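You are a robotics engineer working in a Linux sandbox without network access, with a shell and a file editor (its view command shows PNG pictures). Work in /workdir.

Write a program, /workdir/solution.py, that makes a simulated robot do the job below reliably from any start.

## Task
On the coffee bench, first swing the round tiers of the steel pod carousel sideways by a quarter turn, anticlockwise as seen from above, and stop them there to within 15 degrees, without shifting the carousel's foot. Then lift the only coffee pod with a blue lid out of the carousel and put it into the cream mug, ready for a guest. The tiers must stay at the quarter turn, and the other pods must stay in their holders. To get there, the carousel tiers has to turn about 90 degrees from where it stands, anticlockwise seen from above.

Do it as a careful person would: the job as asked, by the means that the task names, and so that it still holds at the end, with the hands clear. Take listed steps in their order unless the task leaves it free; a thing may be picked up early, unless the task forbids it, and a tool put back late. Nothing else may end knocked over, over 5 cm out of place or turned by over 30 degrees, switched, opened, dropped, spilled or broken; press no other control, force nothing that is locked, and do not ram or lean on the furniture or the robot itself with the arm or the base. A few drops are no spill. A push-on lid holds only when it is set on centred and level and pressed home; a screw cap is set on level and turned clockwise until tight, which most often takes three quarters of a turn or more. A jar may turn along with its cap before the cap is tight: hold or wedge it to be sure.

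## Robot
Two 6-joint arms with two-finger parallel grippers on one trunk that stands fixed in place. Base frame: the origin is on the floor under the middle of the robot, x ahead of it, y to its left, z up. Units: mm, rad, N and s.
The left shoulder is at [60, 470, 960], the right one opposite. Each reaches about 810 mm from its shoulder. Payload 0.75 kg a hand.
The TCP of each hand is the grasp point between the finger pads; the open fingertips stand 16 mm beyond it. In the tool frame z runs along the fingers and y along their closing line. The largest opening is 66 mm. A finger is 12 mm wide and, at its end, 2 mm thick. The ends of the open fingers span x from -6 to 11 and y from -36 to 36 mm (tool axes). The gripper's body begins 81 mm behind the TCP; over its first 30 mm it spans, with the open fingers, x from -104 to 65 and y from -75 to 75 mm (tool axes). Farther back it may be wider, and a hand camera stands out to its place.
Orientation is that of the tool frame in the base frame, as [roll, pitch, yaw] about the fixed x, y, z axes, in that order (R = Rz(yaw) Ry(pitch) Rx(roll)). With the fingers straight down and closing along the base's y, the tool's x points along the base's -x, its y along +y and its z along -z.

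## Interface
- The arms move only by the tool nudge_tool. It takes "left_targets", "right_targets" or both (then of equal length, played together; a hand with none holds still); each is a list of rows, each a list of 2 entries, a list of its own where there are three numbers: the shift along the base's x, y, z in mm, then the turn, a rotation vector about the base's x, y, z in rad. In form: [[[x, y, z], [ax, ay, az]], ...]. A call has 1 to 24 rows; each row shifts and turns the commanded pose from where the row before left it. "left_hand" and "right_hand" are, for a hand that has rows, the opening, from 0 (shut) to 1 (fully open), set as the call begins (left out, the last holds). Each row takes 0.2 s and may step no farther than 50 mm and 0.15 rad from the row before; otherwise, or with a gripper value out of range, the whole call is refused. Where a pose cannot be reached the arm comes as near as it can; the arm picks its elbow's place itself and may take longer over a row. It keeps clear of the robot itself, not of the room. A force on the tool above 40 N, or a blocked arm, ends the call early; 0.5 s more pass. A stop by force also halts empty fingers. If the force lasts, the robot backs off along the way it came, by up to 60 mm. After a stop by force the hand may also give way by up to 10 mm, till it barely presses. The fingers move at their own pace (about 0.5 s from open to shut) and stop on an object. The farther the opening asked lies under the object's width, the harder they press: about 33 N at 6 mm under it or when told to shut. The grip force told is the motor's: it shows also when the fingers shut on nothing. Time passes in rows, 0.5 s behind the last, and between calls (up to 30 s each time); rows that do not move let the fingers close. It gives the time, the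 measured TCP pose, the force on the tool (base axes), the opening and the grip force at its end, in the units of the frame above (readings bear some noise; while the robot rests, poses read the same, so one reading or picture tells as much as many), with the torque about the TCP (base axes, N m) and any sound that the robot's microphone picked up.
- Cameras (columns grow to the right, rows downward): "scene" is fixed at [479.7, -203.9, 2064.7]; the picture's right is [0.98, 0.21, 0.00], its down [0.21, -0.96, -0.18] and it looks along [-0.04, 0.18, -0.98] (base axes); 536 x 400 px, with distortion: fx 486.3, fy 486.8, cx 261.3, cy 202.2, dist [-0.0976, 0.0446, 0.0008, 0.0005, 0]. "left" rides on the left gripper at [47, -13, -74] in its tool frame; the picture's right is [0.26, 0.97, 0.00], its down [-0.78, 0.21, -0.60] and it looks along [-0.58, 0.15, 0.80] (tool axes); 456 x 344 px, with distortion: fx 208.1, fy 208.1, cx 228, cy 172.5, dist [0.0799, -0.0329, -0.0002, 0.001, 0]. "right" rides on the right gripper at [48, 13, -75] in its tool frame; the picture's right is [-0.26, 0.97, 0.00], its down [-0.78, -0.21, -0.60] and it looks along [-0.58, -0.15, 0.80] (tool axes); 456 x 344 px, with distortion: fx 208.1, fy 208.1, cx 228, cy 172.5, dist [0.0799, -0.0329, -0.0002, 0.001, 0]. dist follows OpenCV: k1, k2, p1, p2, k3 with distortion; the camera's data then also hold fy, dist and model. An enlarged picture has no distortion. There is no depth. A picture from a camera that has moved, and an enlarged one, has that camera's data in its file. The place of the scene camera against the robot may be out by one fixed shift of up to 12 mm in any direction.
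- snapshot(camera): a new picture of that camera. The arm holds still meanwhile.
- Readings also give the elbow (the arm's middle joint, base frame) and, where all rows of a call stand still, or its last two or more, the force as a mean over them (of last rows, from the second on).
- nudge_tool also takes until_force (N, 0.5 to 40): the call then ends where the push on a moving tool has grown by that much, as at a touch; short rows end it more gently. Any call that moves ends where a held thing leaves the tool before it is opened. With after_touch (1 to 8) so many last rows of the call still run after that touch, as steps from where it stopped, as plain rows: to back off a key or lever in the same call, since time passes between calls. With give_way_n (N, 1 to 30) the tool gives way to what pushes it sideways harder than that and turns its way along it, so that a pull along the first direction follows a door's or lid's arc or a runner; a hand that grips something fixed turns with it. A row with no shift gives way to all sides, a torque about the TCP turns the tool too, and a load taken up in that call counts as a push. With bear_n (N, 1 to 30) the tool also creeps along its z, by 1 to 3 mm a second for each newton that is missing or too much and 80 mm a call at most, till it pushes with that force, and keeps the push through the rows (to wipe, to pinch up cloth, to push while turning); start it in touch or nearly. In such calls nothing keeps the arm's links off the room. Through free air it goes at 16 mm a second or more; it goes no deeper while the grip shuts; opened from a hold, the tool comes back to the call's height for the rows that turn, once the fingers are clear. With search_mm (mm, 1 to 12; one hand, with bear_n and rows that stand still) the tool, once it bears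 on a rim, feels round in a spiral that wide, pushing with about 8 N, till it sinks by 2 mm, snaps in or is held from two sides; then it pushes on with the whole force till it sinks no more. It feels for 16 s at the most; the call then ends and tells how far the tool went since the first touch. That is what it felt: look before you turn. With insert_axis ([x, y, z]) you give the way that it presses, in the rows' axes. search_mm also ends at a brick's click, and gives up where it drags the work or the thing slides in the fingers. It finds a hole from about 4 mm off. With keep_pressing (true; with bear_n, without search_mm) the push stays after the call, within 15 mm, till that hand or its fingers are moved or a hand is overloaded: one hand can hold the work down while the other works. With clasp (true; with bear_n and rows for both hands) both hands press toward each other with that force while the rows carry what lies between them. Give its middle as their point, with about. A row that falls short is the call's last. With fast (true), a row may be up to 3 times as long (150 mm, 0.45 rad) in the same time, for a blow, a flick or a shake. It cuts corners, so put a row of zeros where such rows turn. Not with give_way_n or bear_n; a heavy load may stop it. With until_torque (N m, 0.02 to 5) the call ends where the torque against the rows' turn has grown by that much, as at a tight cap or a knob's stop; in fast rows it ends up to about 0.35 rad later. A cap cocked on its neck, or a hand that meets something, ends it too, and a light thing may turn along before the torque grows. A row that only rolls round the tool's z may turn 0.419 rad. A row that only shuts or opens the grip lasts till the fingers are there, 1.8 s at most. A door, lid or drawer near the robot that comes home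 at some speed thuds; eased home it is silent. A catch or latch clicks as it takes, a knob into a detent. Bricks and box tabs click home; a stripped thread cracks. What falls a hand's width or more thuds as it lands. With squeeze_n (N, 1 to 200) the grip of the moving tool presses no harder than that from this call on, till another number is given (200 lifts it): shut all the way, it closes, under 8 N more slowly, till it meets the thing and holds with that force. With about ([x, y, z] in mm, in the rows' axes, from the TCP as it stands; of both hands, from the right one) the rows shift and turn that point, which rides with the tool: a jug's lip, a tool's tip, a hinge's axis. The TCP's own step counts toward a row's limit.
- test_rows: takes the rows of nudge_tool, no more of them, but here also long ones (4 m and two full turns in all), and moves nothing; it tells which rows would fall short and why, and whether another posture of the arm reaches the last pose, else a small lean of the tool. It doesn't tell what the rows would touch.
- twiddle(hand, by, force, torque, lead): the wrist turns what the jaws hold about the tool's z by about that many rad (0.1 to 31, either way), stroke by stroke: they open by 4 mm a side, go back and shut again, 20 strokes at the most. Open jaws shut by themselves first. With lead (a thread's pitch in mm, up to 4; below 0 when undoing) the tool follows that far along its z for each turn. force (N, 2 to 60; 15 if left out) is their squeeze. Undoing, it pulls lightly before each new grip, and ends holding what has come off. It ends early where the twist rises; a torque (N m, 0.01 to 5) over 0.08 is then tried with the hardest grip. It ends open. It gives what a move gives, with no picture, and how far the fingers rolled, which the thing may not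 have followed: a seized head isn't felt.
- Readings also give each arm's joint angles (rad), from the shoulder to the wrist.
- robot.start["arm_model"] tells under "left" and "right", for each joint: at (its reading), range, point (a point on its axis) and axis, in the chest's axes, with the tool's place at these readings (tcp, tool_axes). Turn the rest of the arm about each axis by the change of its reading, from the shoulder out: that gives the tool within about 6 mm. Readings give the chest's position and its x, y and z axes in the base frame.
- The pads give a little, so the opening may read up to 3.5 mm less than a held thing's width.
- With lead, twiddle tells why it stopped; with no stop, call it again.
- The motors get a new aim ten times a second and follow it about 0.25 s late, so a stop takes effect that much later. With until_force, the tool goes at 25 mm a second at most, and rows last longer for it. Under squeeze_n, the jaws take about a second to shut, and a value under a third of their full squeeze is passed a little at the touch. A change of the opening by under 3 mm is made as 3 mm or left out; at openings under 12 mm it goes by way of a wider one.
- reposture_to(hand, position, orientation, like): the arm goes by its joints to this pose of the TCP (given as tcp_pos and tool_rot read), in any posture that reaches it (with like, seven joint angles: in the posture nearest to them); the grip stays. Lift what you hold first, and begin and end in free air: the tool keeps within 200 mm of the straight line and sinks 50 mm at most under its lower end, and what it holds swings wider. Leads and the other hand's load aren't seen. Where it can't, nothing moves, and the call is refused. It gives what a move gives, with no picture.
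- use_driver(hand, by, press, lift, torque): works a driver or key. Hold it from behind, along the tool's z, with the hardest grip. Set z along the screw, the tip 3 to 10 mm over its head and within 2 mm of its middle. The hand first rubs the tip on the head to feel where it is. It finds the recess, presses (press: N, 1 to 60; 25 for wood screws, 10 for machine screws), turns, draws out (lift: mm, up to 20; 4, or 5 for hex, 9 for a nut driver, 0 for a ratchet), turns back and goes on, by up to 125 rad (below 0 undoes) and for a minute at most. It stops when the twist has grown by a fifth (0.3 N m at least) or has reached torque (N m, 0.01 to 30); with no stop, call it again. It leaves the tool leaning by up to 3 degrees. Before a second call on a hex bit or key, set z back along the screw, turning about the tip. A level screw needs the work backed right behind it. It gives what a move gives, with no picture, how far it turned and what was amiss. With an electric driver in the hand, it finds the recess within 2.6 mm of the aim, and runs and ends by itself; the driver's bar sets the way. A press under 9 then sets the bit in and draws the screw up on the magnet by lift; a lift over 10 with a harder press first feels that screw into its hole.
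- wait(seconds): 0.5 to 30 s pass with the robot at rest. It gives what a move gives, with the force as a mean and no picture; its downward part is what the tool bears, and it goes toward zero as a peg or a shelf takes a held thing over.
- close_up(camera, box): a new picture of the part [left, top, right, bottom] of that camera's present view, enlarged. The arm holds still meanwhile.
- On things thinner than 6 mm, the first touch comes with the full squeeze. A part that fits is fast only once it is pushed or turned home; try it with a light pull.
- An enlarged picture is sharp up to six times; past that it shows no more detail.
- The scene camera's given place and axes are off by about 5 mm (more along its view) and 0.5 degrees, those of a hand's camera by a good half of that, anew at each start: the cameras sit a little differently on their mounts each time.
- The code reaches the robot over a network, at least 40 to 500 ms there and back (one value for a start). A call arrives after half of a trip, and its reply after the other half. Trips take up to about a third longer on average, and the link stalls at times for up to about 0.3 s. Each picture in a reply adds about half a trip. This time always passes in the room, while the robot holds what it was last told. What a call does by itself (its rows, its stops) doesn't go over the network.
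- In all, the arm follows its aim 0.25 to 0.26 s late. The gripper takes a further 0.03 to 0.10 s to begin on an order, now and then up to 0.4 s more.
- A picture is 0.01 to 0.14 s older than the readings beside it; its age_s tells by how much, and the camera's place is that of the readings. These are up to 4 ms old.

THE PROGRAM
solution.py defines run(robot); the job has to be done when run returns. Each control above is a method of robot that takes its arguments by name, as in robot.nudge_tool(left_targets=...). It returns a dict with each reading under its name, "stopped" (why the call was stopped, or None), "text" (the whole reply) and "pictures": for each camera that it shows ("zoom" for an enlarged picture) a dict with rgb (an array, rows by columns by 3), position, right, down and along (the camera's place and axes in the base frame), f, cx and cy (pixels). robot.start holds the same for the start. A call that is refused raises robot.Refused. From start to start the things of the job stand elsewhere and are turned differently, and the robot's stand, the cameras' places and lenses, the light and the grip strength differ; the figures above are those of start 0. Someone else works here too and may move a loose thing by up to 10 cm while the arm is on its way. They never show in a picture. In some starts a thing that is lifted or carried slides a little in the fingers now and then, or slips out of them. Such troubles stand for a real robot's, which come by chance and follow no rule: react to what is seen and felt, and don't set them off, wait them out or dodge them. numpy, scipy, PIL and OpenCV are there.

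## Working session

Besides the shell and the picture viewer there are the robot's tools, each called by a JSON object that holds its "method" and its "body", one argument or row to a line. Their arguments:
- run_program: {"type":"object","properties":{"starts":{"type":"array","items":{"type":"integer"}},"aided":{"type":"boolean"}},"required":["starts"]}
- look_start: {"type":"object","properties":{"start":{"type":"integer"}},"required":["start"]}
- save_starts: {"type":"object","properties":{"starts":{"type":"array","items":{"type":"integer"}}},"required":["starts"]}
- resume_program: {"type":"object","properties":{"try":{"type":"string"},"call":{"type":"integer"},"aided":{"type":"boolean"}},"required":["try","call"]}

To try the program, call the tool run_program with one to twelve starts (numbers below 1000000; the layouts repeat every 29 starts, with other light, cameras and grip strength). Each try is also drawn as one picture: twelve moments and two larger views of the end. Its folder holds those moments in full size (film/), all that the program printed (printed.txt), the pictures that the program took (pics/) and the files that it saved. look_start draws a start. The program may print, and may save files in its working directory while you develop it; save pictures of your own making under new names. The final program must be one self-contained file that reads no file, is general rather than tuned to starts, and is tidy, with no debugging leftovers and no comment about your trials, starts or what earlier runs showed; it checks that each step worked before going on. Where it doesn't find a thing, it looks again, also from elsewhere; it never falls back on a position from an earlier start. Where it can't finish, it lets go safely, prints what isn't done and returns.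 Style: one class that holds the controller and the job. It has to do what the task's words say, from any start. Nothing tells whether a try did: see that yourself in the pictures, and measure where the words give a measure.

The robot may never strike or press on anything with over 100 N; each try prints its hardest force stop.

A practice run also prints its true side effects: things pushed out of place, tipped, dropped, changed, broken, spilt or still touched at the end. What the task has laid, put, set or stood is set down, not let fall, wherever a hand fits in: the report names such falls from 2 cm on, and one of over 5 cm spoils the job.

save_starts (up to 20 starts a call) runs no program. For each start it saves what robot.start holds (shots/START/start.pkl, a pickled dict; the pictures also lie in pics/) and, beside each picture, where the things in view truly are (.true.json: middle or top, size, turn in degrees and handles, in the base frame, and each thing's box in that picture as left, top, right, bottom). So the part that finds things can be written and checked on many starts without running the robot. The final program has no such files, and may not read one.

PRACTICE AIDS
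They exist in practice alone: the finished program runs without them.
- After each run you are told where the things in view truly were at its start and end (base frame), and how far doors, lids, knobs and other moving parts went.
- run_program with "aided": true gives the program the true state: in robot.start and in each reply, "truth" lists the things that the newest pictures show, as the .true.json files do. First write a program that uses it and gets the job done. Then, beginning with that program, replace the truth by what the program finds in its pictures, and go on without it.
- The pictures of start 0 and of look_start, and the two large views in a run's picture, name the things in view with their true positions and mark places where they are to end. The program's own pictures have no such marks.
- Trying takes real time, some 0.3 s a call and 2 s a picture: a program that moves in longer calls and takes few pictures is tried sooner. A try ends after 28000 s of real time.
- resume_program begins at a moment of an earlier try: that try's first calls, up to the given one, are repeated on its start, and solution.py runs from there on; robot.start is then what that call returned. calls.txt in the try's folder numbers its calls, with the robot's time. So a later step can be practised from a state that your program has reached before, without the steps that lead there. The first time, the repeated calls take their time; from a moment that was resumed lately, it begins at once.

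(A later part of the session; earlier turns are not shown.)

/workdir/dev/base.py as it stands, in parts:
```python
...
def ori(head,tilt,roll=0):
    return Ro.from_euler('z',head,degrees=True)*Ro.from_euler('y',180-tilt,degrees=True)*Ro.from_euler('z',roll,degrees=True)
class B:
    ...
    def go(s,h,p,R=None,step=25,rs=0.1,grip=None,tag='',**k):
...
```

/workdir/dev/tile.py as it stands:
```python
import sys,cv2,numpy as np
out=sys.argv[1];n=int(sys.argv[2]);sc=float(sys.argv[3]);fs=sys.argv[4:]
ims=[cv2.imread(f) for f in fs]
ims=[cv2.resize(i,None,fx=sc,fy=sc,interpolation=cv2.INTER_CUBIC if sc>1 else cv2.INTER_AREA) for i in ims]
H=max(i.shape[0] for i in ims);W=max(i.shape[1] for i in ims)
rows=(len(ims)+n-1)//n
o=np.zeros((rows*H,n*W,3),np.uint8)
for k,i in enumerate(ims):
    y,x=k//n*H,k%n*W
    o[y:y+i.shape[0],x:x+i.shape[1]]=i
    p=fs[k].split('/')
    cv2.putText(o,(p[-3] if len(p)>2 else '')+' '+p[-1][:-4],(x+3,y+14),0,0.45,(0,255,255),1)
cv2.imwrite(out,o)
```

```bash
cd /workdir; d=$(ls -d runs/*|tail -1); cut -c1-190 $d/printed.txt | sed "s/('mug'[^)]*),//"; python3 dev/tile.py pics/t.png 3 1 $(ls $d/pics/*.png | tail -12)
```

```text
 t 3.4 pos [ 329.4  153.  1167.4] err [-0.6  3.  -2.6] [0.7 0.3 0.5] F [-4.6, 9.2, -6.0] w 0.0 25.5 None []
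 t 6.0 pos [ 486.4   53.2 1143.9] err [-3.6 -1.8 -6.1] [ 0.9  0.4 -0.3] F [-10.8, 17.2, -5.8] w 0.0 25.8 None []
 t 7.5 pos [ 553.9   50.4 1132.8] err [-2.9  0.3 -7.2] [1.  0.3 0.4] F [-14.9, 18.6, -7.3] w 0.0 25.5 None []
down t 8.6 pos [ 554.7   49.  1133.9] err [-2.1 -1.1 -2.1] [0.5 0.2 0.2] F [0.2, -2.0, 6.1] w 0.0 25.7 None []
down t 9.7 pos [ 554.9   48.8 1129.7] err [-1.9 -1.3 -2.3] [0.4 0.1 0.1] F [2.6, -5.2, 6.6] w 0.0 25.2 None []
down t 10.8 pos [ 555.3   48.7 1125.6] err [-1.5 -1.4 -2.4] [0.4 0.2 0.2] F [2.4, -4.3, 6.6] w 0.0 25.6 None []
down t 11.9 pos [ 555.5   48.3 1122.3] err [-1.3 -1.8 -1.7] [0.4 0.1 0.2] F [1.9, -4.8, 6.5] w 0.0 25.3 None []
down t 13.0 pos [ 555.5   48.4 1118.1] err [-1.3 -1.7 -1.9] [0.5 0.1 0.2] F [2.2, -5.2, 6.2] w 0.0 25.7 None []
down t 14.2 pos [ 556.    48.3 1113. ] err [-0.8 -1.8 -3. ] [0.6 0.  0.2] F [5.0, -7.4, 8.1] w 0.0 25.1 None []
arc165 t 16.1 pos [ 554.5   40.1 1113.5] err [ 2.7  3.6 -2.5] [ 0.2 -0.4  1.2] F [1.7, -1.7, 5.8] w 0.0 25.3 None []
   TRUE [('carousel ', [620.0, 15.0, 1019.0], 4.8), ('coffee po', [646.0, 64.0, 1109.0], 0),  ('pod carou', [620.0, 15.0, 1037.0], 0)]
arc175 t 18.7 pos [ 551.4   27.  1114.2] err [ 2.1  4.8 -1.8] [ 0.3 -0.4  0.8] F [-7.3, 11.6, 0.3] w 0.0 25.4 None []
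   TRUE [('carousel ', [620.0, 15.0, 1019.0], 12.6), ('coffee po', [639.0, 67.0, 1109.0], 0),  ('pod carou', [620.0, 15.0, 1037.0], 0)]
arc185 t 21.3 pos [ 551.4   12.4 1114.5] err [ 2.1  4.6 -1.5] [ 0.4 -0.2  0.9] F [-11.6, 16.6, -0.8] w 0.0 25.8 None []
   TRUE [('carousel ', [620.0, 15.0, 1019.0], 22.0), ('coffee po', [630.0, 69.0, 1109.0], 0),  ('pod carou', [620.0, 15.0, 1037.0], 0)]
arc195 t 23.9 pos [ 553.4   -1.7 1115.1] err [ 1.6  4.8 -0.9] [ 0.4 -0.6  0.8] F [-11.7, 16.6, -0.4] w 0.0 25.7 None []
   TRUE [('carousel ', [620.0, 15.0, 1019.0], 30.9), ('coffee po', [621.0, 70.0, 1109.0], 0),  ('pod carou', [620.0, 15.0, 1037.0], 0)]
arc205 t 26.4 pos [ 558.2  -14.9 1115.6] err [ 1.4  5.2 -0.4] [ 0.2 -0.4  0.9] F [-14.5, 20.8, -2.2] w 0.0 25.9 None []
   TRUE [('carousel ', [620.0, 15.0, 1019.0], 40.1), ('coffee po', [613.0, 69.0, 1109.0], 0),  ('pod carou', [620.0, 15.0, 1037.0], 0)]
arc215 t 29.1 pos [ 565.6  -27.7 1116.3] err [1.6 4.9 0.3] [-0.1 -0.5  0.7] F [-15.0, 22.4, -1.4] w 0.0 26.1 None []
   TRUE [('carousel ', [620.0, 15.0, 1019.0], 49.9), ('coffee po', [603.0, 67.0, 1109.0], 0),  ('pod carou', [620.0, 15.0, 1038.0], 0)]
arc225 t 31.6 pos [ 575.5  -39.1 1117.2] err [2.2 4.6 1.2] [-0.1 -0.7  0.8] F [-16.5, 24.6, -5.0] w 0.0 26.0 None []
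   TRUE [('carousel ', [620.0, 15.0, 1019.0], 60.0), ('coffee po', [594.0, 64.0, 1109.0], 0),  ('pod carou', [620.0, 15.0, 1038.0], 0)]
arc235 t 34.2 pos [ 586.7  -48.5 1118.7] err [2.3 4.5 2.7] [-0.1 -0.9  0.6] F [-13.2, 20.3, -1.4] w 0.0 25.3 None []
   TRUE [('carousel ', [620.0, 15.0, 1019.0], 69.3), ('coffee po', [587.0, 59.0, 1109.0], 0),  ('pod carou', [620.0, 15.0, 1038.0], 0)]
arc245 t 36.2 pos [ 589.2  -52.1 1108.6] err [-7.7  8.1 -7.4] [ 0.6 -0.   2.8] F [0.0, 0.9, 5.8] w 0.0 26.2 None ['left hand out of reach, approached as far as the arm can: row 2 (row 2: the
   TRUE [('carousel ', [620.0, 15.0, 1019.0], 70.3), ('coffee po', [586.0, 58.0, 1109.0], 0),  ('pod carou', [620.0, 15.0, 1038.0], 0)]
arc255 t 38.2 pos [ 590.2  -51.4 1123.2] err [-20.3  13.8   7.2] [-0.9 -1.5  5. ] F [-1.8, 4.5, 7.3] w 0.0 25.8 None ['left hand out of reach, approached as far as the arm can: row 2 (row 2:
   TRUE [('carousel ', [620.0, 15.0, 1019.0], 70.4), ('coffee po', [586.0, 58.0, 1109.0], 0),  ('pod carou', [620.0, 15.0, 1038.0], 0)]
 t 40.4 pos [ 588.9  -51.1 1119.7] err [-18.6  11.1 -26.3] [-0.3 -0.7  4.9] F [-2.8, 6.4, 2.5] w 0.0 25.3 None ['left hand out of reach, approached as far as the arm can: row 3 (row 3: the a
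   TRUE [('carousel ', [620.0, 15.0, 1019.0], 69.8), ('coffee po', [586.0, 58.0, 1109.0], 0),  ('pod carou', [620.0, 15.0, 1037.0], 0)]
 t 43.4 pos [ 453.7   36.3 1141. ] err [-16.3   1.3 -49. ] [2.4 0.8 4. ] F [12.7, -24.9, 4.4] w 65.7 0.1 None []
   TRUE [('carousel ', [613.0, 4.0, 1019.0], 41.0), ('coffee po', [604.0, 58.0, 1109.0], 0),  ('pod carou', [613.0, 4.0, 1037.0], 0)]
 t 45.7 pos [ 496.2   53.5 1132. ] err [-23.8  10.5 -28. ] [0.7 0.1 4.4] F [-7.5, 10.2, -1.1] w 65.7 0.1 None []
   TRUE [('carousel ', [613.0, 4.0, 1019.0], 41.0), ('coffee po', [604.0, 58.0, 1109.0], 0),  ('pod carou', [613.0, 4.0, 1037.0], 0)]
 t 50.0 pos [ 543.4   52.6 1113.4] err [-24.6   9.6 -29.6] [0.8 0.3 4.6] F [-16.0, 20.6, -6.8] w 65.7 0.0 None []
   TRUE [('carousel ', [613.0, 4.0, 1019.0], 41.0), ('coffee po', [604.0, 58.0, 1109.0], 0),  ('pod carou', [613.0, 4.0, 1037.0], 0)]
 t 56.4 pos [ 545.5   53.6 1116.2] err [-22.5  10.6 -26.8] [ 0.6 -0.2  4.7] F [-12.1, 17.2, -3.9] w 0.0 1.0 None []
 t 57.5 pos [ 545.5   53.5 1116.2] err [-22.5  10.5 -26.8] [ 0.5 -0.2  4.7] F [-10.5, 14.4, -2.5] w 0.0 1.3 None []
   TRUE [('carousel ', [619.0, -2.0, 1019.0], 29.5), ('coffee po', [620.0, 54.0, 1109.0], 0),  ('pod carou', [619.0, -2.0, 1037.0], 0)]
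 t 62.2 pos [ 542.9   53.2 1168. ] err [-20.1  10.2 -30. ] [ 0.4 -0.   4.6] F [-15.8, 26.2, -12.6] w 0.0 0.7 None []
   TRUE [('carousel ', [619.0, -2.0, 1019.0], 29.5), ('coffee po', [620.0, 54.0, 1109.0], 0),  ('pod carou', [619.0, -2.0, 1037.0], 0)]
 t 65.0 pos [ 455.5  -56.8 1115.5] err [-14.5   3.2 -54.5] [2.1 0.6 5.1] F [12.3, -25.9, 3.9] w 0.0 0.8 None []
   TRUE [('carousel ', [619.0, -2.0, 1019.0], 29.5), ('coffee po', [620.0, 54.0, 1109.0], 0),  ('pod carou', [619.0, -2.0, 1037.0], 0)]
 t 67.2 pos [ 447.8  -90.5 1104.7] err [-22.2   9.5 -25.3] [-0.1 -0.2  5.2] F [0.6, -4.3, 4.9] w 0.0 0.7 None []
   TRUE [('carousel ', [619.0, -2.0, 1019.0], 29.5), ('coffee po', [620.0, 54.0, 1109.0], 0),  ('pod carou', [619.0, -2.0, 1037.0], 0)]
 t 70.9 pos [ 481.8 -126.3 1077.7] err [-23.2   8.7 -32.3] [0.3 0.4 4.3] F [-14.1, 26.3, -4.4] w 0.0 1.0 None []
   TRUE [('carousel ', [619.0, -2.0, 1019.0], 29.5), ('coffee po', [620.0, 54.0, 1109.0], 0),  ('pod carou', [619.0, -2.0, 1037.0], 0)]
```

View /workdir/pics/t.png

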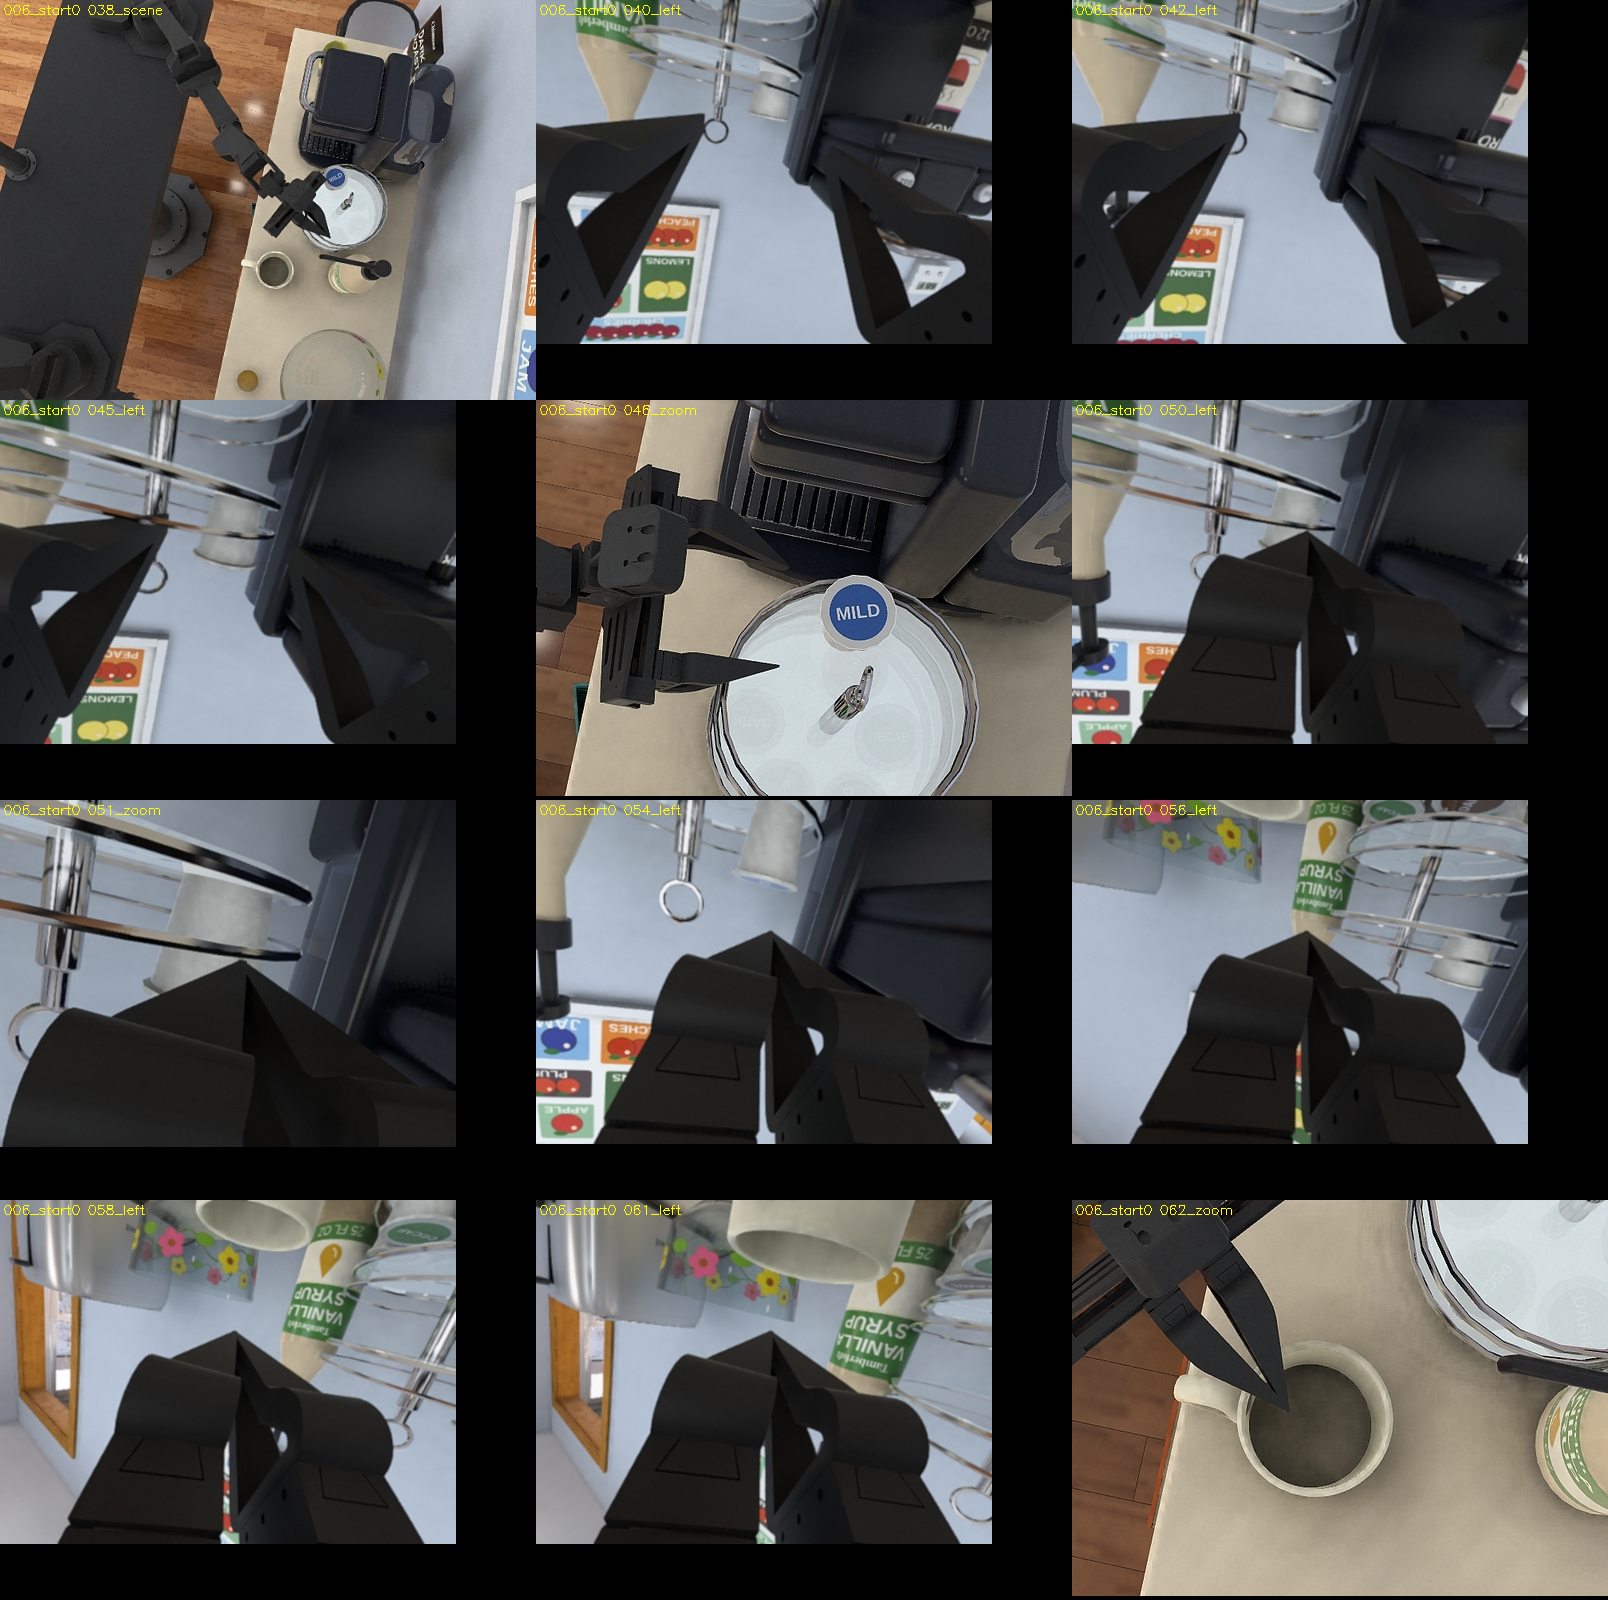

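```bash
cd /workdir; cat dev/base.py > solution.py; cat >> solution.py <<'E'
I=[0,1,3,4,5,6]
class K:
    def __init__(s,m):
        s.ax=np.array(m['axis'])[I];s.ax/=np.linalg.norm(s.ax,axis=1)[:,None];s.pt=np.array(m['point'])[I]+[0,0,960];s.at=np.array(m['at'])[I];s.tcp=np.array(m['tcp'])+[0,0,960];s.R=Ro.from_matrix(np.array(m['tool_axes']).T)
    def fk(s,q):
        R=np.eye(3);t=np.zeros(3);A=[];P=[]
        for a,p,r in zip(s.ax,s.pt,Ro.from_rotvec(s.ax*(q-s.at)[:,None]).as_matrix()):
            A.append(R@a);P.append(R@p+t);t=t+R@(p-r@p);R=R@r
        p=R@s.tcp+t;A=np.array(A)
        return p,Ro.from_matrix(R)*s.R,np.vstack([np.cross(A,p-np.array(P)).T,200*A.T])
    def ik(s,p,R,q):
        q=np.array(q,float)
        for i in range(30):
            a,b,J=s.fk(q);e=np.r_[p-a,200*(R*b.inv()).as_rotvec()]
            if np.abs(e).max()<.01:break
            q+=np.clip(np.linalg.solve(J.T@J+np.eye(6)*9,J.T@e),-.3,.3)
        return q
def run(robot):
    b=B(robot);k=K(robot.start['arm_model']['left']);b.rep=lambda *a:None
    qm=lambda:np.array(b.last['left_joint angles'])[I]
    b.go('left',[280,150,1200],ori(-30,40))
    for p in([300,-20,1180],[290,-110,1180],[280,-200,1130]):
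        b.go('left',p,ori(-35 if p[1]>-150 else -55,68))
        q0=k.ik(*b.cmd['left'],qm())
        d=np.array([.02,.035,-.04,.03,.03,.03])
        print(p,np.degrees(q0))
        for f,n in((-1.5,8),(-2,2),(-2.2,1),(.5,8),(1,2),(1.2,1)):
            a,R,_=k.fk(q0+f*d);o=qm()
            b.go('left',a,R,step=np.linalg.norm(a-b.cmd['left'][0])/n*1.01)
            print('  ',f,'lag',np.round(1000*(qm()-q0-f*d)),'moved',np.round(1000*(qm()-o)),b.last['left_wrist_force'],'reach' in b.last['text'])
    r=robot.test_rows(left_targets=[[[0,-200,0],[0,0,0]]]);print(r)
E
```

```text
(no output)
```

{"method": "run_program", "body": {
  "starts": [0,1,2],
  "aided": true
}}

```text
start 0: the program ran to its end; ended at 40 s after 23 calls; force stops 0; side effects: none; picture: runs/007_start0/film.png
truly, at the start (base frame, mm): carousel tiers middle [620.0, 15.0, 1019.0], turned to 0.0 degrees (shut 0.0, open 360.0); coffee pod middle [650.0, 61.0, 1109.0], turned -30.0 degrees; mug middle [490.0, -137.0, 977.0], turned 178.0 degrees; small cup button middle [513.0, 260.0, 1158.0], slid to -0.0 (shut 0.0, open 3.0); toaster cancel button middle [510.0, -565.0, 968.0], slid to -0.0 (shut 0.0, open 2.0); brass weight middle [500.0, -390.0, 955.0], turned -90.0 degrees; toaster browning dial middle [507.0, -625.0, 968.0], turned to 100.0 degrees (shut 0.0, open 250.0); sugar packet dish middle [550.0, 385.0, 960.0], turned -90.0 degrees; sugar packet middle [550.0, 385.0, 948.0], turned -82.0 degrees; toaster lever middle [615.0, -595.0, 1053.0], slid to -0.0 (shut 0.0, open 76.0); brewer lid middle [569.0, 215.0, 1205.0], turned to -0.0 degrees (shut 0.0, open 80.0); toaster middle [632.0, -595.0, 1025.0], turned -90.0 degrees; painted glass bowl middle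 [670.0, -340.0, 993.0], turned -90.0 degrees
truly, at the end (base frame, mm): carousel tiers middle [620.0, 15.0, 1019.0], turned to 0.0 degrees (shut 0.0, open 360.0); coffee pod middle [650.0, 61.0, 1109.0], turned -30.0 degrees; mug middle [490.0, -137.0, 977.0], turned 178.0 degrees; toaster cancel button middle [510.0, -565.0, 968.0], slid to -0.0 (shut 0.0, open 2.0); brass weight middle [500.0, -390.0, 955.0], turned -90.0 degrees; toaster browning dial middle [507.0, -625.0, 968.0], turned to 100.0 degrees (shut 0.0, open 250.0); toaster lever middle [615.0, -595.0, 1053.0], slid to -0.0 (shut 0.0, open 76.0); toaster middle [632.0, -595.0, 1025.0], turned -90.0 degrees; coffee pod middle [572.0, -13.0, 977.0], turned -150.0 degrees; coffee pod middle [620.0, -40.0, 977.0], turned -90.0 degrees; coffee pod middle [572.0, 42.0, 977.0], turned 150.0 degrees; syrup bottle middle [670.0, -115.0, 1077.0], turned -90.0 degrees; painted glass bowl middle [670.0, -340.0, 993.0], turned -90.0 degrees; syrup pump middle [654.0, -115.0, 1276.0], slid to -0.0 (shut 0.0, open 20.0)
truly, parts that move: carousel tiers turns from 0 (shut) to 360 (open) degrees: 0 at the start, 0 to 0 on the way, 0 at the end; small cup button slides from 0 (shut) to 3 (open) mm: -0 at the start, -0 to -0 on the way, -0 at the end; toaster cancel button slides from 0 (shut) to 2 (open) mm: -0 at the start, -0 to -0 on the way, -0 at the end; toaster browning dial turns from 0 (shut) to 250 (open) degrees: 100 at the start, 100 to 100 on the way, 100 at the end; toaster lever slides from 0 (shut) to 76 (open) mm: -0 at the start, -0 to -0 on the way, -0 at the end; brewer lid turns from 0 (shut) to 80 (open) degrees: -0 at the start, -0 to -0 on the way, -0 at the end; syrup pump slides from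 0 (shut) to 20 (open) mm: -0 at the start, -0 to -0 on the way, -0 at the end
se from here)', 'left hand would fall short': 'row 1 (row 1: the arm is stretched; short by 181.0 mm and 0.0 rad; no clear posture reaches the last pose from here)', 'truth': [{'name': 'carousel tiers', 'centre': [620.0, 15.0, 1019.0], 'handles': [[538.0, 15.0, 1087.0]], 'moves': 'turns', 'axis': [0.0, 0.0, 1.0], 'pivot': [620.0, 15.0, 1030.0], 'now': 0.0, 'shut_open': [0.0, 360.0]}, {'name': 'coffee pod', 'centre': [650.0, 61.0, 1109.0], 'size': [50.0, 50.0, 44.0], 'yaw': -30.0, 'tilt': 0, 'foot_top_z': [1087.0, 1131.0]}, {'name': 'mug', 'centre': [490.0, -137.0, 977.0], 'size': [116.0, 78.0, 95.0], 'yaw': 178.0, 'tilt': 0, 'foot_top_z': [930.0, 1025.0], 'handles': [[437.0, -135.0, 985.0]]}, {'name': 'toaster cancel button', 'centre': [510.0, -565.0, 968.0], 'handles': [[509.0, -565.0, 968.0]], 'moves': 'slides', 'axis': [1.0, 0.0, 0.0], 'now': -0.0, 'shut_open': [0.0, 2.0]}, {'name': 'brass weight', 'centre': [500.0, -390.0, 955.0], 'size': [48.0, 48.0, 50.0], 'yaw': -90.0, 'tilt': 0, 'foot_top_z': [930.0, 980.0]}, {'name': 'toaster browning dial', 'centre': [507.0, -625.0, 968.0], 'handles': [[506.0, -625.0, 968.0]], 'moves': 'turns', 'axis': [1.0, 0.0, 0.0], 'pivot': [513.0, -625.0, 968.0], 'now': 100.0, 'shut_open': [0.0, 250.0]}, {'name': 'toaster lever', 'centre': [615.0, -595.0, 1053.0], 'handles': [[497.0, -595.0, 1093.0]], 'moves': 'slides', 'axis': [0.0, 0.0, -1.0], 'now': -0.0, 'shut_open': [0.0, 76.0]}, {'name': 'toaster', 'centre': [632.0, -595.0, 1025.0], 'size': [270.0, 240.0, 190.0], 'yaw': -90.0, 'tilt': 0, 'foot_top_z': [930.0, 1120.0]}, {'name': 'coffee pod', 'centre': [572.0, -13.0, 977.0], 'size': [50.0, 50.0, 44.0], 'yaw': -150.0, 'tilt': 0, 'foot_top_z': [955.0, 999.0]},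 {'name': 'coffee pod', 'centre': [620.0, -40.0, 977.0], 'size': [50.0, 50.0, 44.0], 'yaw': -90.0, 'tilt': 0, 'foot_top_z': [955.0, 999.0]}, {'name': 'coffee pod', 'centre': [572.0, 42.0, 977.0], 'size': [50.0, 50.0, 44.0], 'yaw': 150.0, 'tilt': 0, 'foot_top_z': [955.0, 999.0]}, {'name': 'syrup bottle', 'centre': [670.0, -115.0, 1077.0], 'size': [76.0, 76.0, 295.0], 'yaw': -90.0, 'tilt': 0, 'foot_top_z': [930.0, 1225.0]}, {'name': 'painted glass bowl', 'centre': [670.0, -340.0, 993.0], 'size': [220.0, 209.0, 126.0], 'yaw': -90.0, 'tilt': 0, 'foot_top_z': [930.0, 1056.0]}, {'name': 'syrup pump', 'centre': [654.0, -115.0, 1276.0], 'handles': [[670.0, -115.0, 1295.0]], 'moves': 'slides', 'axis': [0.0, 0.0, -1.0], 'now': -0.0, 'shut_open': [0.0, 20.0]}], 'pictures': {}}

start 1: the program ran to its end; ended at 37 s after 23 calls; force stops 0; side effects: none; picture: runs/007_start1/film.png
truly, at the start (base frame, mm): carousel tiers middle [570.0, 115.0, 1019.0], turned to 0.0 degrees (shut 0.0, open 360.0); coffee pod middle [600.0, 161.0, 1109.0], turned -30.0 degrees; mug middle [435.0, -20.0, 977.0], turned -171.0 degrees; large cup button middle [463.0, 270.0, 1158.0], slid to -0.0 (shut 0.0, open 3.0); small cup button middle [463.0, 360.0, 1158.0], slid to -0.0 (shut 0.0, open 3.0); toaster cancel button middle [460.0, -465.0, 968.0], slid to -0.0 (shut 0.0, open 2.0); toaster browning dial middle [457.0, -525.0, 968.0], turned to 100.0 degrees (shut 0.0, open 250.0); brewer lid middle [519.0, 315.0, 1205.0], turned to -0.0 degrees (shut 0.0, open 80.0); toaster lever middle [565.0, -495.0, 1053.0], slid to -0.0 (shut 0.0, open 76.0); brass weight middle [450.0, -290.0, 955.0], turned -90.0 degrees; toaster middle [582.0, -495.0, 1025.0], turned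 -90.0 degrees; coffee pod middle [522.0, 142.0, 977.0], turned 150.0 degrees; coffee pod middle [522.0, 87.0, 977.0], turned -150.0 degrees; pod coffee brewer middle [590.0, 315.0, 1076.0], turned -90.0 degrees; syrup pump middle [604.0, -15.0, 1276.0], slid to -0.0 (shut 0.0, open 20.0); coffee pod middle [570.0, 60.0, 977.0], turned -90.0 degrees
truly, at the end (base frame, mm): carousel tiers middle [570.0, 115.0, 1019.0], turned to 0.0 degrees (shut 0.0, open 360.0); coffee pod middle [600.0, 161.0, 1109.0], turned -30.0 degrees; mug middle [435.0, -20.0, 977.0], turned -171.0 degrees; toaster cancel button middle [460.0, -465.0, 968.0], slid to -0.0 (shut 0.0, open 2.0); brass weight middle [450.0, -290.0, 955.0], turned -90.0 degrees; toaster browning dial middle [457.0, -525.0, 968.0], turned to 100.0 degrees (shut 0.0, open 250.0); toaster lever middle [565.0, -495.0, 1053.0], slid to -0.0 (shut 0.0, open 76.0); toaster middle [582.0, -495.0, 1025.0], turned -90.0 degrees; painted glass bowl middle [620.0, -240.0, 993.0], turned -90.0 degrees; syrup bottle middle [620.0, -15.0, 1077.0], turned -90.0 degrees; coffee pod middle [522.0, 87.0, 977.0], turned -150.0 degrees; coffee pod middle [570.0, 60.0, 977.0], turned -90.0 degrees; syrup pump middle [604.0, -15.0, 1276.0], slid to -0.0 (shut 0.0, open 20.0); coffee pod middle [522.0, 142.0, 977.0], turned 150.0 degrees
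truly, parts that move: carousel tiers turns from 0 (shut) to 360 (open) degrees: 0 at the start, 0 to 0 on the way, 0 at the end; large cup button slides from 0 (shut) to 3 (open) mm: -0 at the start, -0 to -0 on the way, -0 at the end; small cup button slides from 0 (shut) to 3 (open) mm: -0 at the start, -0 to -0 on the way, -0 at the end; toaster cancel button slides from 0 (shut) to 2 (open) mm: -0 at the start, -0 to -0 on the way, -0 at the end; toaster browning dial turns from 0 (shut) to 250 (open) degrees: 100 at the start, 100 to 100 on the way, 100 at the end; brewer lid turns from 0 (shut) to 80 (open) degrees: -0 at the start, -0 to -0 on the way, -0 at the end; toaster lever slides from 0 (shut) to 76 (open) mm: -0 at the start, -0 to -0 on the way, -0 at the end; syrup pump slides from 0 (shut) to 20 (open) mm: -0 at the start, -0 to -0 on the way, -0 at the end
ose from here)', 'left hand would fall short': 'row 1 (row 1: the arm is stretched; short by 179.0 mm and 0.0 rad; no clear posture reaches the last pose from here)', 'truth': [{'name': 'carousel tiers', 'centre': [570.0, 115.0, 1019.0], 'handles': [[488.0, 115.0, 1087.0]], 'moves': 'turns', 'axis': [0.0, 0.0, 1.0], 'pivot': [570.0, 115.0, 1030.0], 'now': 0.0, 'shut_open': [0.0, 360.0]}, {'name': 'coffee pod', 'centre': [600.0, 161.0, 1109.0], 'size': [50.0, 50.0, 44.0], 'yaw': -30.0, 'tilt': 0, 'foot_top_z': [1087.0, 1131.0]}, {'name': 'mug', 'centre': [435.0, -20.0, 977.0], 'size': [116.0, 78.0, 95.0], 'yaw': -171.0, 'tilt': 0, 'foot_top_z': [930.0, 1025.0], 'handles': [[382.0, -28.0, 985.0]]}, {'name': 'toaster cancel button', 'centre': [460.0, -465.0, 968.0], 'handles': [[459.0, -465.0, 968.0]], 'moves': 'slides', 'axis': [1.0, 0.0, 0.0], 'now': -0.0, 'shut_open': [0.0, 2.0]}, {'name': 'brass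 weight', 'centre': [450.0, -290.0, 955.0], 'size': [48.0, 48.0, 50.0], 'yaw': -90.0, 'tilt': 0, 'foot_top_z': [930.0, 980.0]}, {'name': 'toaster browning dial', 'centre': [457.0, -525.0, 968.0], 'handles': [[456.0, -525.0, 968.0]], 'moves': 'turns', 'axis': [1.0, 0.0, 0.0], 'pivot': [463.0, -525.0, 968.0], 'now': 100.0, 'shut_open': [0.0, 250.0]}, {'name': 'toaster lever', 'centre': [565.0, -495.0, 1053.0], 'handles': [[447.0, -495.0, 1093.0]], 'moves': 'slides', 'axis': [0.0, 0.0, -1.0], 'now': -0.0, 'shut_open': [0.0, 76.0]}, {'name': 'toaster', 'centre': [582.0, -495.0, 1025.0], 'size': [270.0, 240.0, 190.0], 'yaw': -90.0, 'tilt': 0, 'foot_top_z': [930.0, 1120.0]}, {'name': 'painted glass bowl', 'centre': [620.0, -240.0, 993.0], 'size': [220.0, 209.0, 126.0], 'yaw': -90.0, 'tilt': 0, 'foot_top_z': [930.0, 1056.0]}, {'name': 'syrup bottle', 'centre': [620.0, -15.0, 1077.0], 'size': [76.0, 76.0, 295.0], 'yaw': -90.0, 'tilt': 0, 'foot_top_z': [930.0, 1225.0]}, {'name': 'coffee pod', 'centre': [522.0, 87.0, 977.0], 'size': [50.0, 50.0, 44.0], 'yaw': -150.0, 'tilt': 0, 'foot_top_z': [955.0, 999.0]}, {'name': 'coffee pod', 'centre': [570.0, 60.0, 977.0], 'size': [50.0, 50.0, 44.0], 'yaw': -90.0, 'tilt': 0, 'foot_top_z': [955.0, 999.0]}, {'name': 'syrup pump', 'centre': [604.0, -15.0, 1276.0], 'handles': [[620.0, -15.0, 1295.0]], 'moves': 'slides', 'axis': [0.0, 0.0, -1.0], 'now': -0.0, 'shut_open': [0.0, 20.0]}, {'name': 'coffee pod', 'centre': [522.0, 142.0, 977.0], 'size': [50.0, 50.0, 44.0], 'yaw': 150.0, 'tilt': 0, 'foot_top_z': [955.0, 999.0]}], 'pictures': {}}

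start 2: the program ran to its end; ended at 34 s after 23 calls; force stops 0; side effects: none; picture: runs/007_start2/film.png
truly, at the start (base frame, mm): carousel tiers middle [570.0, 65.0, 1019.0], turned to 0.0 degrees (shut 0.0, open 360.0); coffee pod middle [600.0, 111.0, 1109.0], turned -30.0 degrees; mug middle [464.0, -101.0, 977.0], turned -163.0 degrees; toaster cancel button middle [460.0, -515.0, 968.0], slid to -0.0 (shut 0.0, open 2.0); toaster browning dial middle [457.0, -575.0, 968.0], turned to 100.0 degrees (shut 0.0, open 250.0); sugar packet dish middle [500.0, 435.0, 960.0], turned -90.0 degrees; brass weight middle [450.0, -340.0, 955.0], turned -90.0 degrees; sugar packet middle [500.0, 435.0, 948.0], turned -82.0 degrees; toaster lever middle [565.0, -545.0, 1053.0], slid to -0.0 (shut 0.0, open 76.0); brewer lid middle [519.0, 265.0, 1205.0], turned to -0.0 degrees (shut 0.0, open 80.0); toaster middle [582.0, -545.0, 1025.0], turned -90.0 degrees; pod coffee brewer middle [590.0, 265.0, 1076.0], turned -90.0 degrees; dark roast pouch middle [680.0, 435.0, 1065.0], turned -80.0 degrees; painted glass bowl middle [620.0, -290.0, 993.0], turned -90.0 degrees; brewer water tank middle [681.0, 265.0, 1132.0], turned -90.0 degrees
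truly, at the end (base frame, mm): carousel tiers middle [570.0, 65.0, 1019.0], turned to 0.0 degrees (shut 0.0, open 360.0); coffee pod middle [600.0, 111.0, 1109.0], turned -30.0 degrees; mug middle [464.0, -101.0, 977.0], turned -163.0 degrees; toaster cancel button middle [460.0, -515.0, 968.0], slid to -0.0 (shut 0.0, open 2.0); toaster browning dial middle [457.0, -575.0, 968.0], turned to 100.0 degrees (shut 0.0, open 250.0); brass weight middle [450.0, -340.0, 955.0], turned -90.0 degrees; toaster lever middle [565.0, -545.0, 1053.0], slid to -0.0 (shut 0.0, open 76.0); toaster middle [582.0, -545.0, 1025.0], turned -90.0 degrees; coffee pod middle [522.0, 37.0, 977.0], turned -150.0 degrees; painted glass bowl middle [620.0, -290.0, 993.0], turned -90.0 degrees; syrup bottle middle [620.0, -65.0, 1077.0], turned -90.0 degrees; coffee pod middle [570.0, 10.0, 977.0], turned -90.0 degrees; syrup pump middle [604.0, -65.0, 1276.0], slid to -0.0 (shut 0.0, open 20.0); coffee pod middle [522.0, 92.0, 977.0], turned 150.0 degrees; pod carousel middle [570.0, 65.0, 1037.0], turned -90.0 degrees
truly, parts that move: carousel tiers turns from 0 (shut) to 360 (open) degrees: 0 at the start, 0 to 0 on the way, 0 at the end; toaster cancel button slides from 0 (shut) to 2 (open) mm: -0 at the start, -0 to -0 on the way, -0 at the end; toaster browning dial turns from 0 (shut) to 250 (open) degrees: 100 at the start, 100 to 100 on the way, 100 at the end; toaster lever slides from 0 (shut) to 76 (open) mm: -0 at the start, -0 to -0 on the way, -0 at the end; brewer lid turns from 0 (shut) to 80 (open) degrees: -0 at the start, -0 to -0 on the way, -0 at the end; syrup pump slides from 0 (shut) to 20 (open) mm: -0 at the start, -0 to -0 on the way, -0 at the end
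last pose from here)', 'truth': [{'name': 'carousel tiers', 'centre': [570.0, 65.0, 1019.0], 'handles': [[488.0, 65.0, 1087.0]], 'moves': 'turns', 'axis': [0.0, 0.0, 1.0], 'pivot': [570.0, 65.0, 1030.0], 'now': 0.0, 'shut_open': [0.0, 360.0]}, {'name': 'coffee pod', 'centre': [600.0, 111.0, 1109.0], 'size': [50.0, 50.0, 44.0], 'yaw': -30.0, 'tilt': 0, 'foot_top_z': [1087.0, 1131.0]}, {'name': 'mug', 'centre': [464.0, -101.0, 977.0], 'size': [116.0, 78.0, 95.0], 'yaw': -163.0, 'tilt': 0, 'foot_top_z': [930.0, 1025.0], 'handles': [[413.0, -117.0, 985.0]]}, {'name': 'toaster cancel button', 'centre': [460.0, -515.0, 968.0], 'handles': [[459.0, -515.0, 968.0]], 'moves': 'slides', 'axis': [1.0, 0.0, 0.0], 'now': -0.0, 'shut_open': [0.0, 2.0]}, {'name': 'toaster browning dial', 'centre': [457.0, -575.0, 968.0], 'handles': [[456.0, -575.0, 968.0]], 'moves': 'turns', 'axis': [1.0, 0.0, 0.0], 'pivot': [463.0, -575.0, 968.0], 'now': 100.0, 'shut_open': [0.0, 250.0]}, {'name': 'brass weight', 'centre': [450.0, -340.0, 955.0], 'size': [48.0, 48.0, 50.0], 'yaw': -90.0, 'tilt': 0, 'foot_top_z': [930.0, 980.0]}, {'name': 'toaster lever', 'centre': [565.0, -545.0, 1053.0], 'handles': [[447.0, -545.0, 1093.0]], 'moves': 'slides', 'axis': [0.0, 0.0, -1.0], 'now': -0.0, 'shut_open': [0.0, 76.0]}, {'name': 'toaster', 'centre': [582.0, -545.0, 1025.0], 'size': [270.0, 240.0, 190.0], 'yaw': -90.0, 'tilt': 0, 'foot_top_z': [930.0, 1120.0]}, {'name': 'coffee pod', 'centre': [522.0, 37.0, 977.0], 'size': [50.0, 50.0, 44.0], 'yaw': -150.0, 'tilt': 0, 'foot_top_z': [955.0, 999.0]}, {'name': 'painted glass bowl', 'centre': [620.0, -290.0, 993.0], 'size': [220.0, 209.0, 126.0], 'yaw': -90.0, 'tilt': 0, 'foot_top_z': [930.0, 1056.0]}, {'name': 'syrup bottle', 'centre': [620.0, -65.0, 1077.0], 'size':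 [76.0, 76.0, 295.0], 'yaw': -90.0, 'tilt': 0, 'foot_top_z': [930.0, 1225.0]}, {'name': 'coffee pod', 'centre': [570.0, 10.0, 977.0], 'size': [50.0, 50.0, 44.0], 'yaw': -90.0, 'tilt': 0, 'foot_top_z': [955.0, 999.0]}, {'name': 'syrup pump', 'centre': [604.0, -65.0, 1276.0], 'handles': [[620.0, -65.0, 1295.0]], 'moves': 'slides', 'axis': [0.0, 0.0, -1.0], 'now': -0.0, 'shut_open': [0.0, 20.0]}, {'name': 'coffee pod', 'centre': [522.0, 92.0, 977.0], 'size': [50.0, 50.0, 44.0], 'yaw': 150.0, 'tilt': 0, 'foot_top_z': [955.0, 999.0]}, {'name': 'pod carousel', 'centre': [570.0, 65.0, 1037.0], 'size': [140.0, 140.0, 215.0], 'yaw': -90.0, 'tilt': 0, 'foot_top_z': [930.0, 1145.0]}], 'pictures': {}}
```

```bash
cd /workdir; for i in 0 1 2; do cut -c1-100 runs/007_start$i/printed.txt | head -21 | sed 's/\. / /g; s/  */ /g'; done
```

```text
[300, -20, 1180] [ 77 6.7 82.6 -58.2 46.9 66.5]
 -1.5 lag [ 6 39 -5 -6 9 14.] moved [-23 -9 31 -49 -38 -40.] [3.3, -18.9, 3.8] False
 -2 lag [ 6 38 -2 -7 6 14.] moved [-10 -19 23 -16 -18 -15.] [3.3, -19.1, 6.0] False
 -2.2 lag [ 8 41 -5 -10 11 13.] moved [-2 -4 5 -9 -1 -7.] [4.0, -19.4, 5.0] False
 0.5 lag [ 1 2 9 -12 -0 8.] moved [ 47 56 -94 79 70 76.] [-1.7, 17.5, -7.9] 
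 1 lag [ 2 3 10 -15 4 4.] moved [ 11 18 -19 12 19 11.] [-1.6, 17.0, -6.7] Fa
 1.2 lag [-1 3 7 -5 1 -2.] moved [ 1 7 -11 16 3 0.] [-1.9, 18.0, -8.5] False
[290, -110, 1180] [ 80.6 25.9 54.3 -54.1 54.9 59.3]
 -1.5 lag [ 5 45 -2 -3 3 11.] moved [-23 -7 35 -36 -33 -49.] [3.5, -20.5, 2.5] False
 -2 lag [ 5 42 8 -8 -3 19.] moved [-10 -21 30 -20 -21 -7.] [4.8, -27.6, 7.7] False
 -2.2 lag [ 5 47 -0 -5 3 9.] moved [ -4 -2 0 -3 0 -16.] [1.8, -17.9, 1.3] False
 0.5 lag [ 2 6 5 -11 3 1.] moved [ 51 54 -103 75 81 73.] [-3.3, 25.1, 
 1 lag [ -1 7 8 -12 -5 2.] moved [ 7 18 -17 14 7 16.] [-2.5, 25.6, -11.6] F
 1.2 lag [ -0 3 12 -11 -6 0.] moved [ 5 3 -4 7 5 4.] [-1.5, 22.9, -8.5] False
[280, -200, 1130] [ 77.6 38.9 41.8 -35 38.4 37.6]
 -1.5 lag [ 3 53 -2 -3 -3 3.] moved [-32 0 37 -21 -49 -72.] [5.3, -35.3, 6.0] False
 -2 lag [ 4 54 -8 -4 3 11.] moved [ -9 -16 14 -16 -9 -7.] [6.3, -33.7, 6.1] False
 -2.2 lag [ 7 56 -9 -10 4 17.] moved [ -1 -5 7 -12 -5 0.] [6.9, -34.2, 5.4] 
 0.5 lag [ 0 9 5 -12 -2 4.] moved [ 47 47 -94 79 75 68.] [-4.7, 30.3, -9.0] 
 1 lag [ 0 3 13 -19 -5 9.] moved [ 10 12 -12 8 12 20.] [-3.3, 31.1, -9.1] Fa
 1.2 lag [ 0 0 15 -14 -4 11.] moved [ 4 4 -6 11 7 8.] [-3.0, 26.2, -6.6] False
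[300, -20, 1180] [ 77.1 6.6 82.7 -58.3 46.9 66.5]
 -1.5 lag [ -4 26 3 22 -12 -16.] moved [-33 -7 35 -36 -47 -50.] [2.9, -18.5, 4.5] 
 -2 lag [ -3 27 6 11 -14 -7.] moved [ -9 -16 23 -26 -17 -6.] [3.5, -18.0, 4.6] Fa
 -2.2 lag [ 1 31 0 13 -8 -13.] moved [ 0 -3 2 -4 0 -12.] [4.2, -17.4, 3.9] 
 0.5 lag [ -6 -16 27 4 -21 -10.] moved [ 47 47 -81 72 68 84.] [-2.0, 15.5, -7.5] 
 1 lag [ -5 -15 30 -4 -22 -4.] moved [ 11 19 -17 7 14 21.] [-2.1, 15.3, -5.8] Fa
 1.2 lag [ -4 -13 26 -2 -16 -3.] moved [ 5 9 -12 8 12 7.] [-1.9, 15.3, -7.0] 
[290, -110, 1180] [ 80.6 25.9 54.3 -54.1 54.9 59.4]
 -1.5 lag [ 2 34 13 6 -9 4.] moved [-22 -2 35 -46 -35 -40.] [3.9, -25.2, 6.5] False
 -2 lag [ -0 26 21 13 -15 -4.] moved [-12 -25 28 -8 -21 -23.] [2.7, -18.8, 2.8] Fa
 -2.2 lag [ -0 32 13 10 -11 -0.] moved [-4 -1 0 -9 -2 -2.] [5.0, -25.2, 7.4] False
 0.5 lag [ -0 -13 34 -6 -18 3.] moved [ 54 49 -87 65 74 84.] [-2.7, 22.8, -9.0] 
 1 lag [ -3 -19 45 -6 -28 6.] moved [ 7 12 -9 15 5 18.] [-2.1, 23.0, -7.8] False
 1.2 lag [ -5 -19 41 -1 -29 -0.] moved [ 2 7 -12 11 5 0.] [-2.7, 23.7, -8.4] 
[280, -200, 1130] [ 77.6 38.8 41.8 -35 38.4 37.6]
 -1.5 lag [ 0 35 8 21 -3 -12.] moved [-29 3 13 -14 -28 -68.] [5.5, -28.5, 5.5] 
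 -2 lag [ -3 36 16 23 -14 -17.] moved [-13 -17 28 -13 -26 -20.] [4.4, -19.6, 0.3] Fa
 -2.2 lag [ -2 43 8 35 -6 -31.] moved [ -3 0 0 6 2 -20.] [2.8, -11.0, -4.3]
 0.5 lag [ -5 -14 32 13 -19 -13.] moved [ 51 38 -84 59 68 99.] [-2.4, 17.3, -4.0] 
 1 lag [ -5 -13 36 10 -20 -11.] moved [ 10 18 -16 12 14 17.] [-3.6, 28.9, -7.3] Fa
 1.2 lag [ -5 -11 32 10 -16 -13.] moved [ 4 9 -12 6 10 4.] [-4.4, 28.1, -8.1] 
[300, -20, 1180] [ 77 6.7 82.6 -58.3 46.9 66.5]
 -1.5 lag [ 8 37 1 -17 5 18.] moved [-24 -16 44 -53 -46 -37.] [4.1, -18.8, 5.3] 
 -2 lag [ 6 38 -2 -7 6 11.] moved [-12 -17 17 -5 -14 -22.] [2.9, -19.1, 5.4] False
 -2.2 lag [ 6 36 1 -10 2 13.] moved [ -4 -9 11 -9 -10 -4.] [3.2, -18.5, 4.8] 
 0.5 lag [ -2 -3 23 -19 -9 13.] moved [ 46 56 -86 72 70 81.] [-2.0, 15.7, -6.8] 
 1 lag [ 0 -3 24 -20 -8 12.] moved [ 12 17 -19 14 16 14.] [-0.9, 16.4, -7.9] Fa
 1.2 lag [ -1 3 18 -16 -4 16.] moved [ 3 13 -14 10 10 10.] [-2.1, 17.0, -7.6] 
[290, -110, 1180] [ 80.6 25.9 54.3 -54.1 54.9 59.3]
 -1.5 lag [ 7 49 -2 -7 7 16.] moved [-24 -1 35 -39 -33 -49.] [3.3, -26.8, 8.0] False
 -2 lag [ 7 51 -8 -4 10 8.] moved [-10 -16 14 -12 -12 -23.] [3.3, -26.7, 6.2] False
 -2.2 lag [ 5 47 -2 -5 -0 6.] moved [ -6 -11 14 -7 -16 -8.] [3.7, -26.4, 7.2] False
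 0.5 lag [ -2 3 15 -14 -10 5.] moved [ 47 51 -91 72 71 80.] [-1.9, 23.6, -10.1]
 1 lag [ 1 5 11 -14 -2 6.] moved [ 13 19 -24 15 23 16.] [-2.5, 24.5, -9.2] Fa
 1.2 lag [ -2 2 16 -11 -6 3.] moved [ 1 4 -3 9 2 3.] [-1.6, 25.0, -9.3] False
[280, -200, 1130] [ 77.6 38.9 41.7 -35 38.5 37.6]
 -1.5 lag [ 5 56 -9 -7 1 10.] moved [-33 -6 47 -31 -50 -56.] [6.4, -33.6, 6.2] False
 -2 lag [ 3 54 -10 1 2 1.] moved [-12 -19 19 -7 -14 -24.] [6.6, -32.5, 6.4] Fa
 -2.2 lag [ 5 52 -5 -2 1 9.] moved [-2 -9 13 -9 -7 2.] [6.5, -31.8, 6.5] False
 0.5 lag [ 0 14 -4 -8 3 4.] moved [ 49 56 -107 75 83 76.] [-4.2, 29.1, -10.1]
 1 lag [ 0 14 -5 -12 1 5.] moved [ 10 18 -21 11 13 16.] [-4.5, 27.1, -6.7] Fa
 1.2 lag [ 0 10 3 -18 -5 13.] moved [ 4 3 0 0 0 14.] [-0.8, 12.2, 0.4] False
```

```bash
cd /workdir; cat > /tmp/g.py <<'E'
import json,numpy as np,cv2
def load(f):
    c={k:(np.array(v) if isinstance(v,list) else v) for k,v in json.load(open(f+'.json')).items()};c['rgb']=cv2.imread(f+'.png')[:,:,::-1];return c
def proj(c,P):
    v=(P-c['position'])@np.array([c['right'],c['down'],c['along']]).T
    return v[...,:2]/v[...,2:]*c['f']+[c['cx'],c['cy']]
out=[]
for f,cen,circ in(('runs/003_start0/pics/001_zoom',[608.3,3.6],[(83,1107),(83,1085),(83,1041),(83,1019),(83,975),(83,953)]),('runs/003_start0/pics/002_zoom',[495,-150.5],[(39,1025),(35,1025),(34,938)])):
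    c=load(f);im=cv2.resize(c['rgb'][:,60:470,::-1],None,fx=2,fy=2,interpolation=cv2.INTER_CUBIC)
    a=np.linspace(0,6.283,60)
    L=[(cen,r,z) for r,z in circ]+[([638.3,49.6],19,1131),([638.3,49.6],25,1131)]
    for k,(ce,r,z) in enumerate(L):
        for u in proj(c,np.c_[ce[0]+r*np.cos(a),ce[1]+r*np.sin(a),a*0+z]):
            cv2.circle(im,(int((u[0]-60)*2+.5),int(u[1]*2+.5)),1,[(0,0,255),(0,255,0),(255,0,0)][k%3],-1)
    out.append(im)
cv2.imwrite('pics/t.png',np.hstack(out))
E
python3 /tmp/g.py
```

```text
(no output)
```

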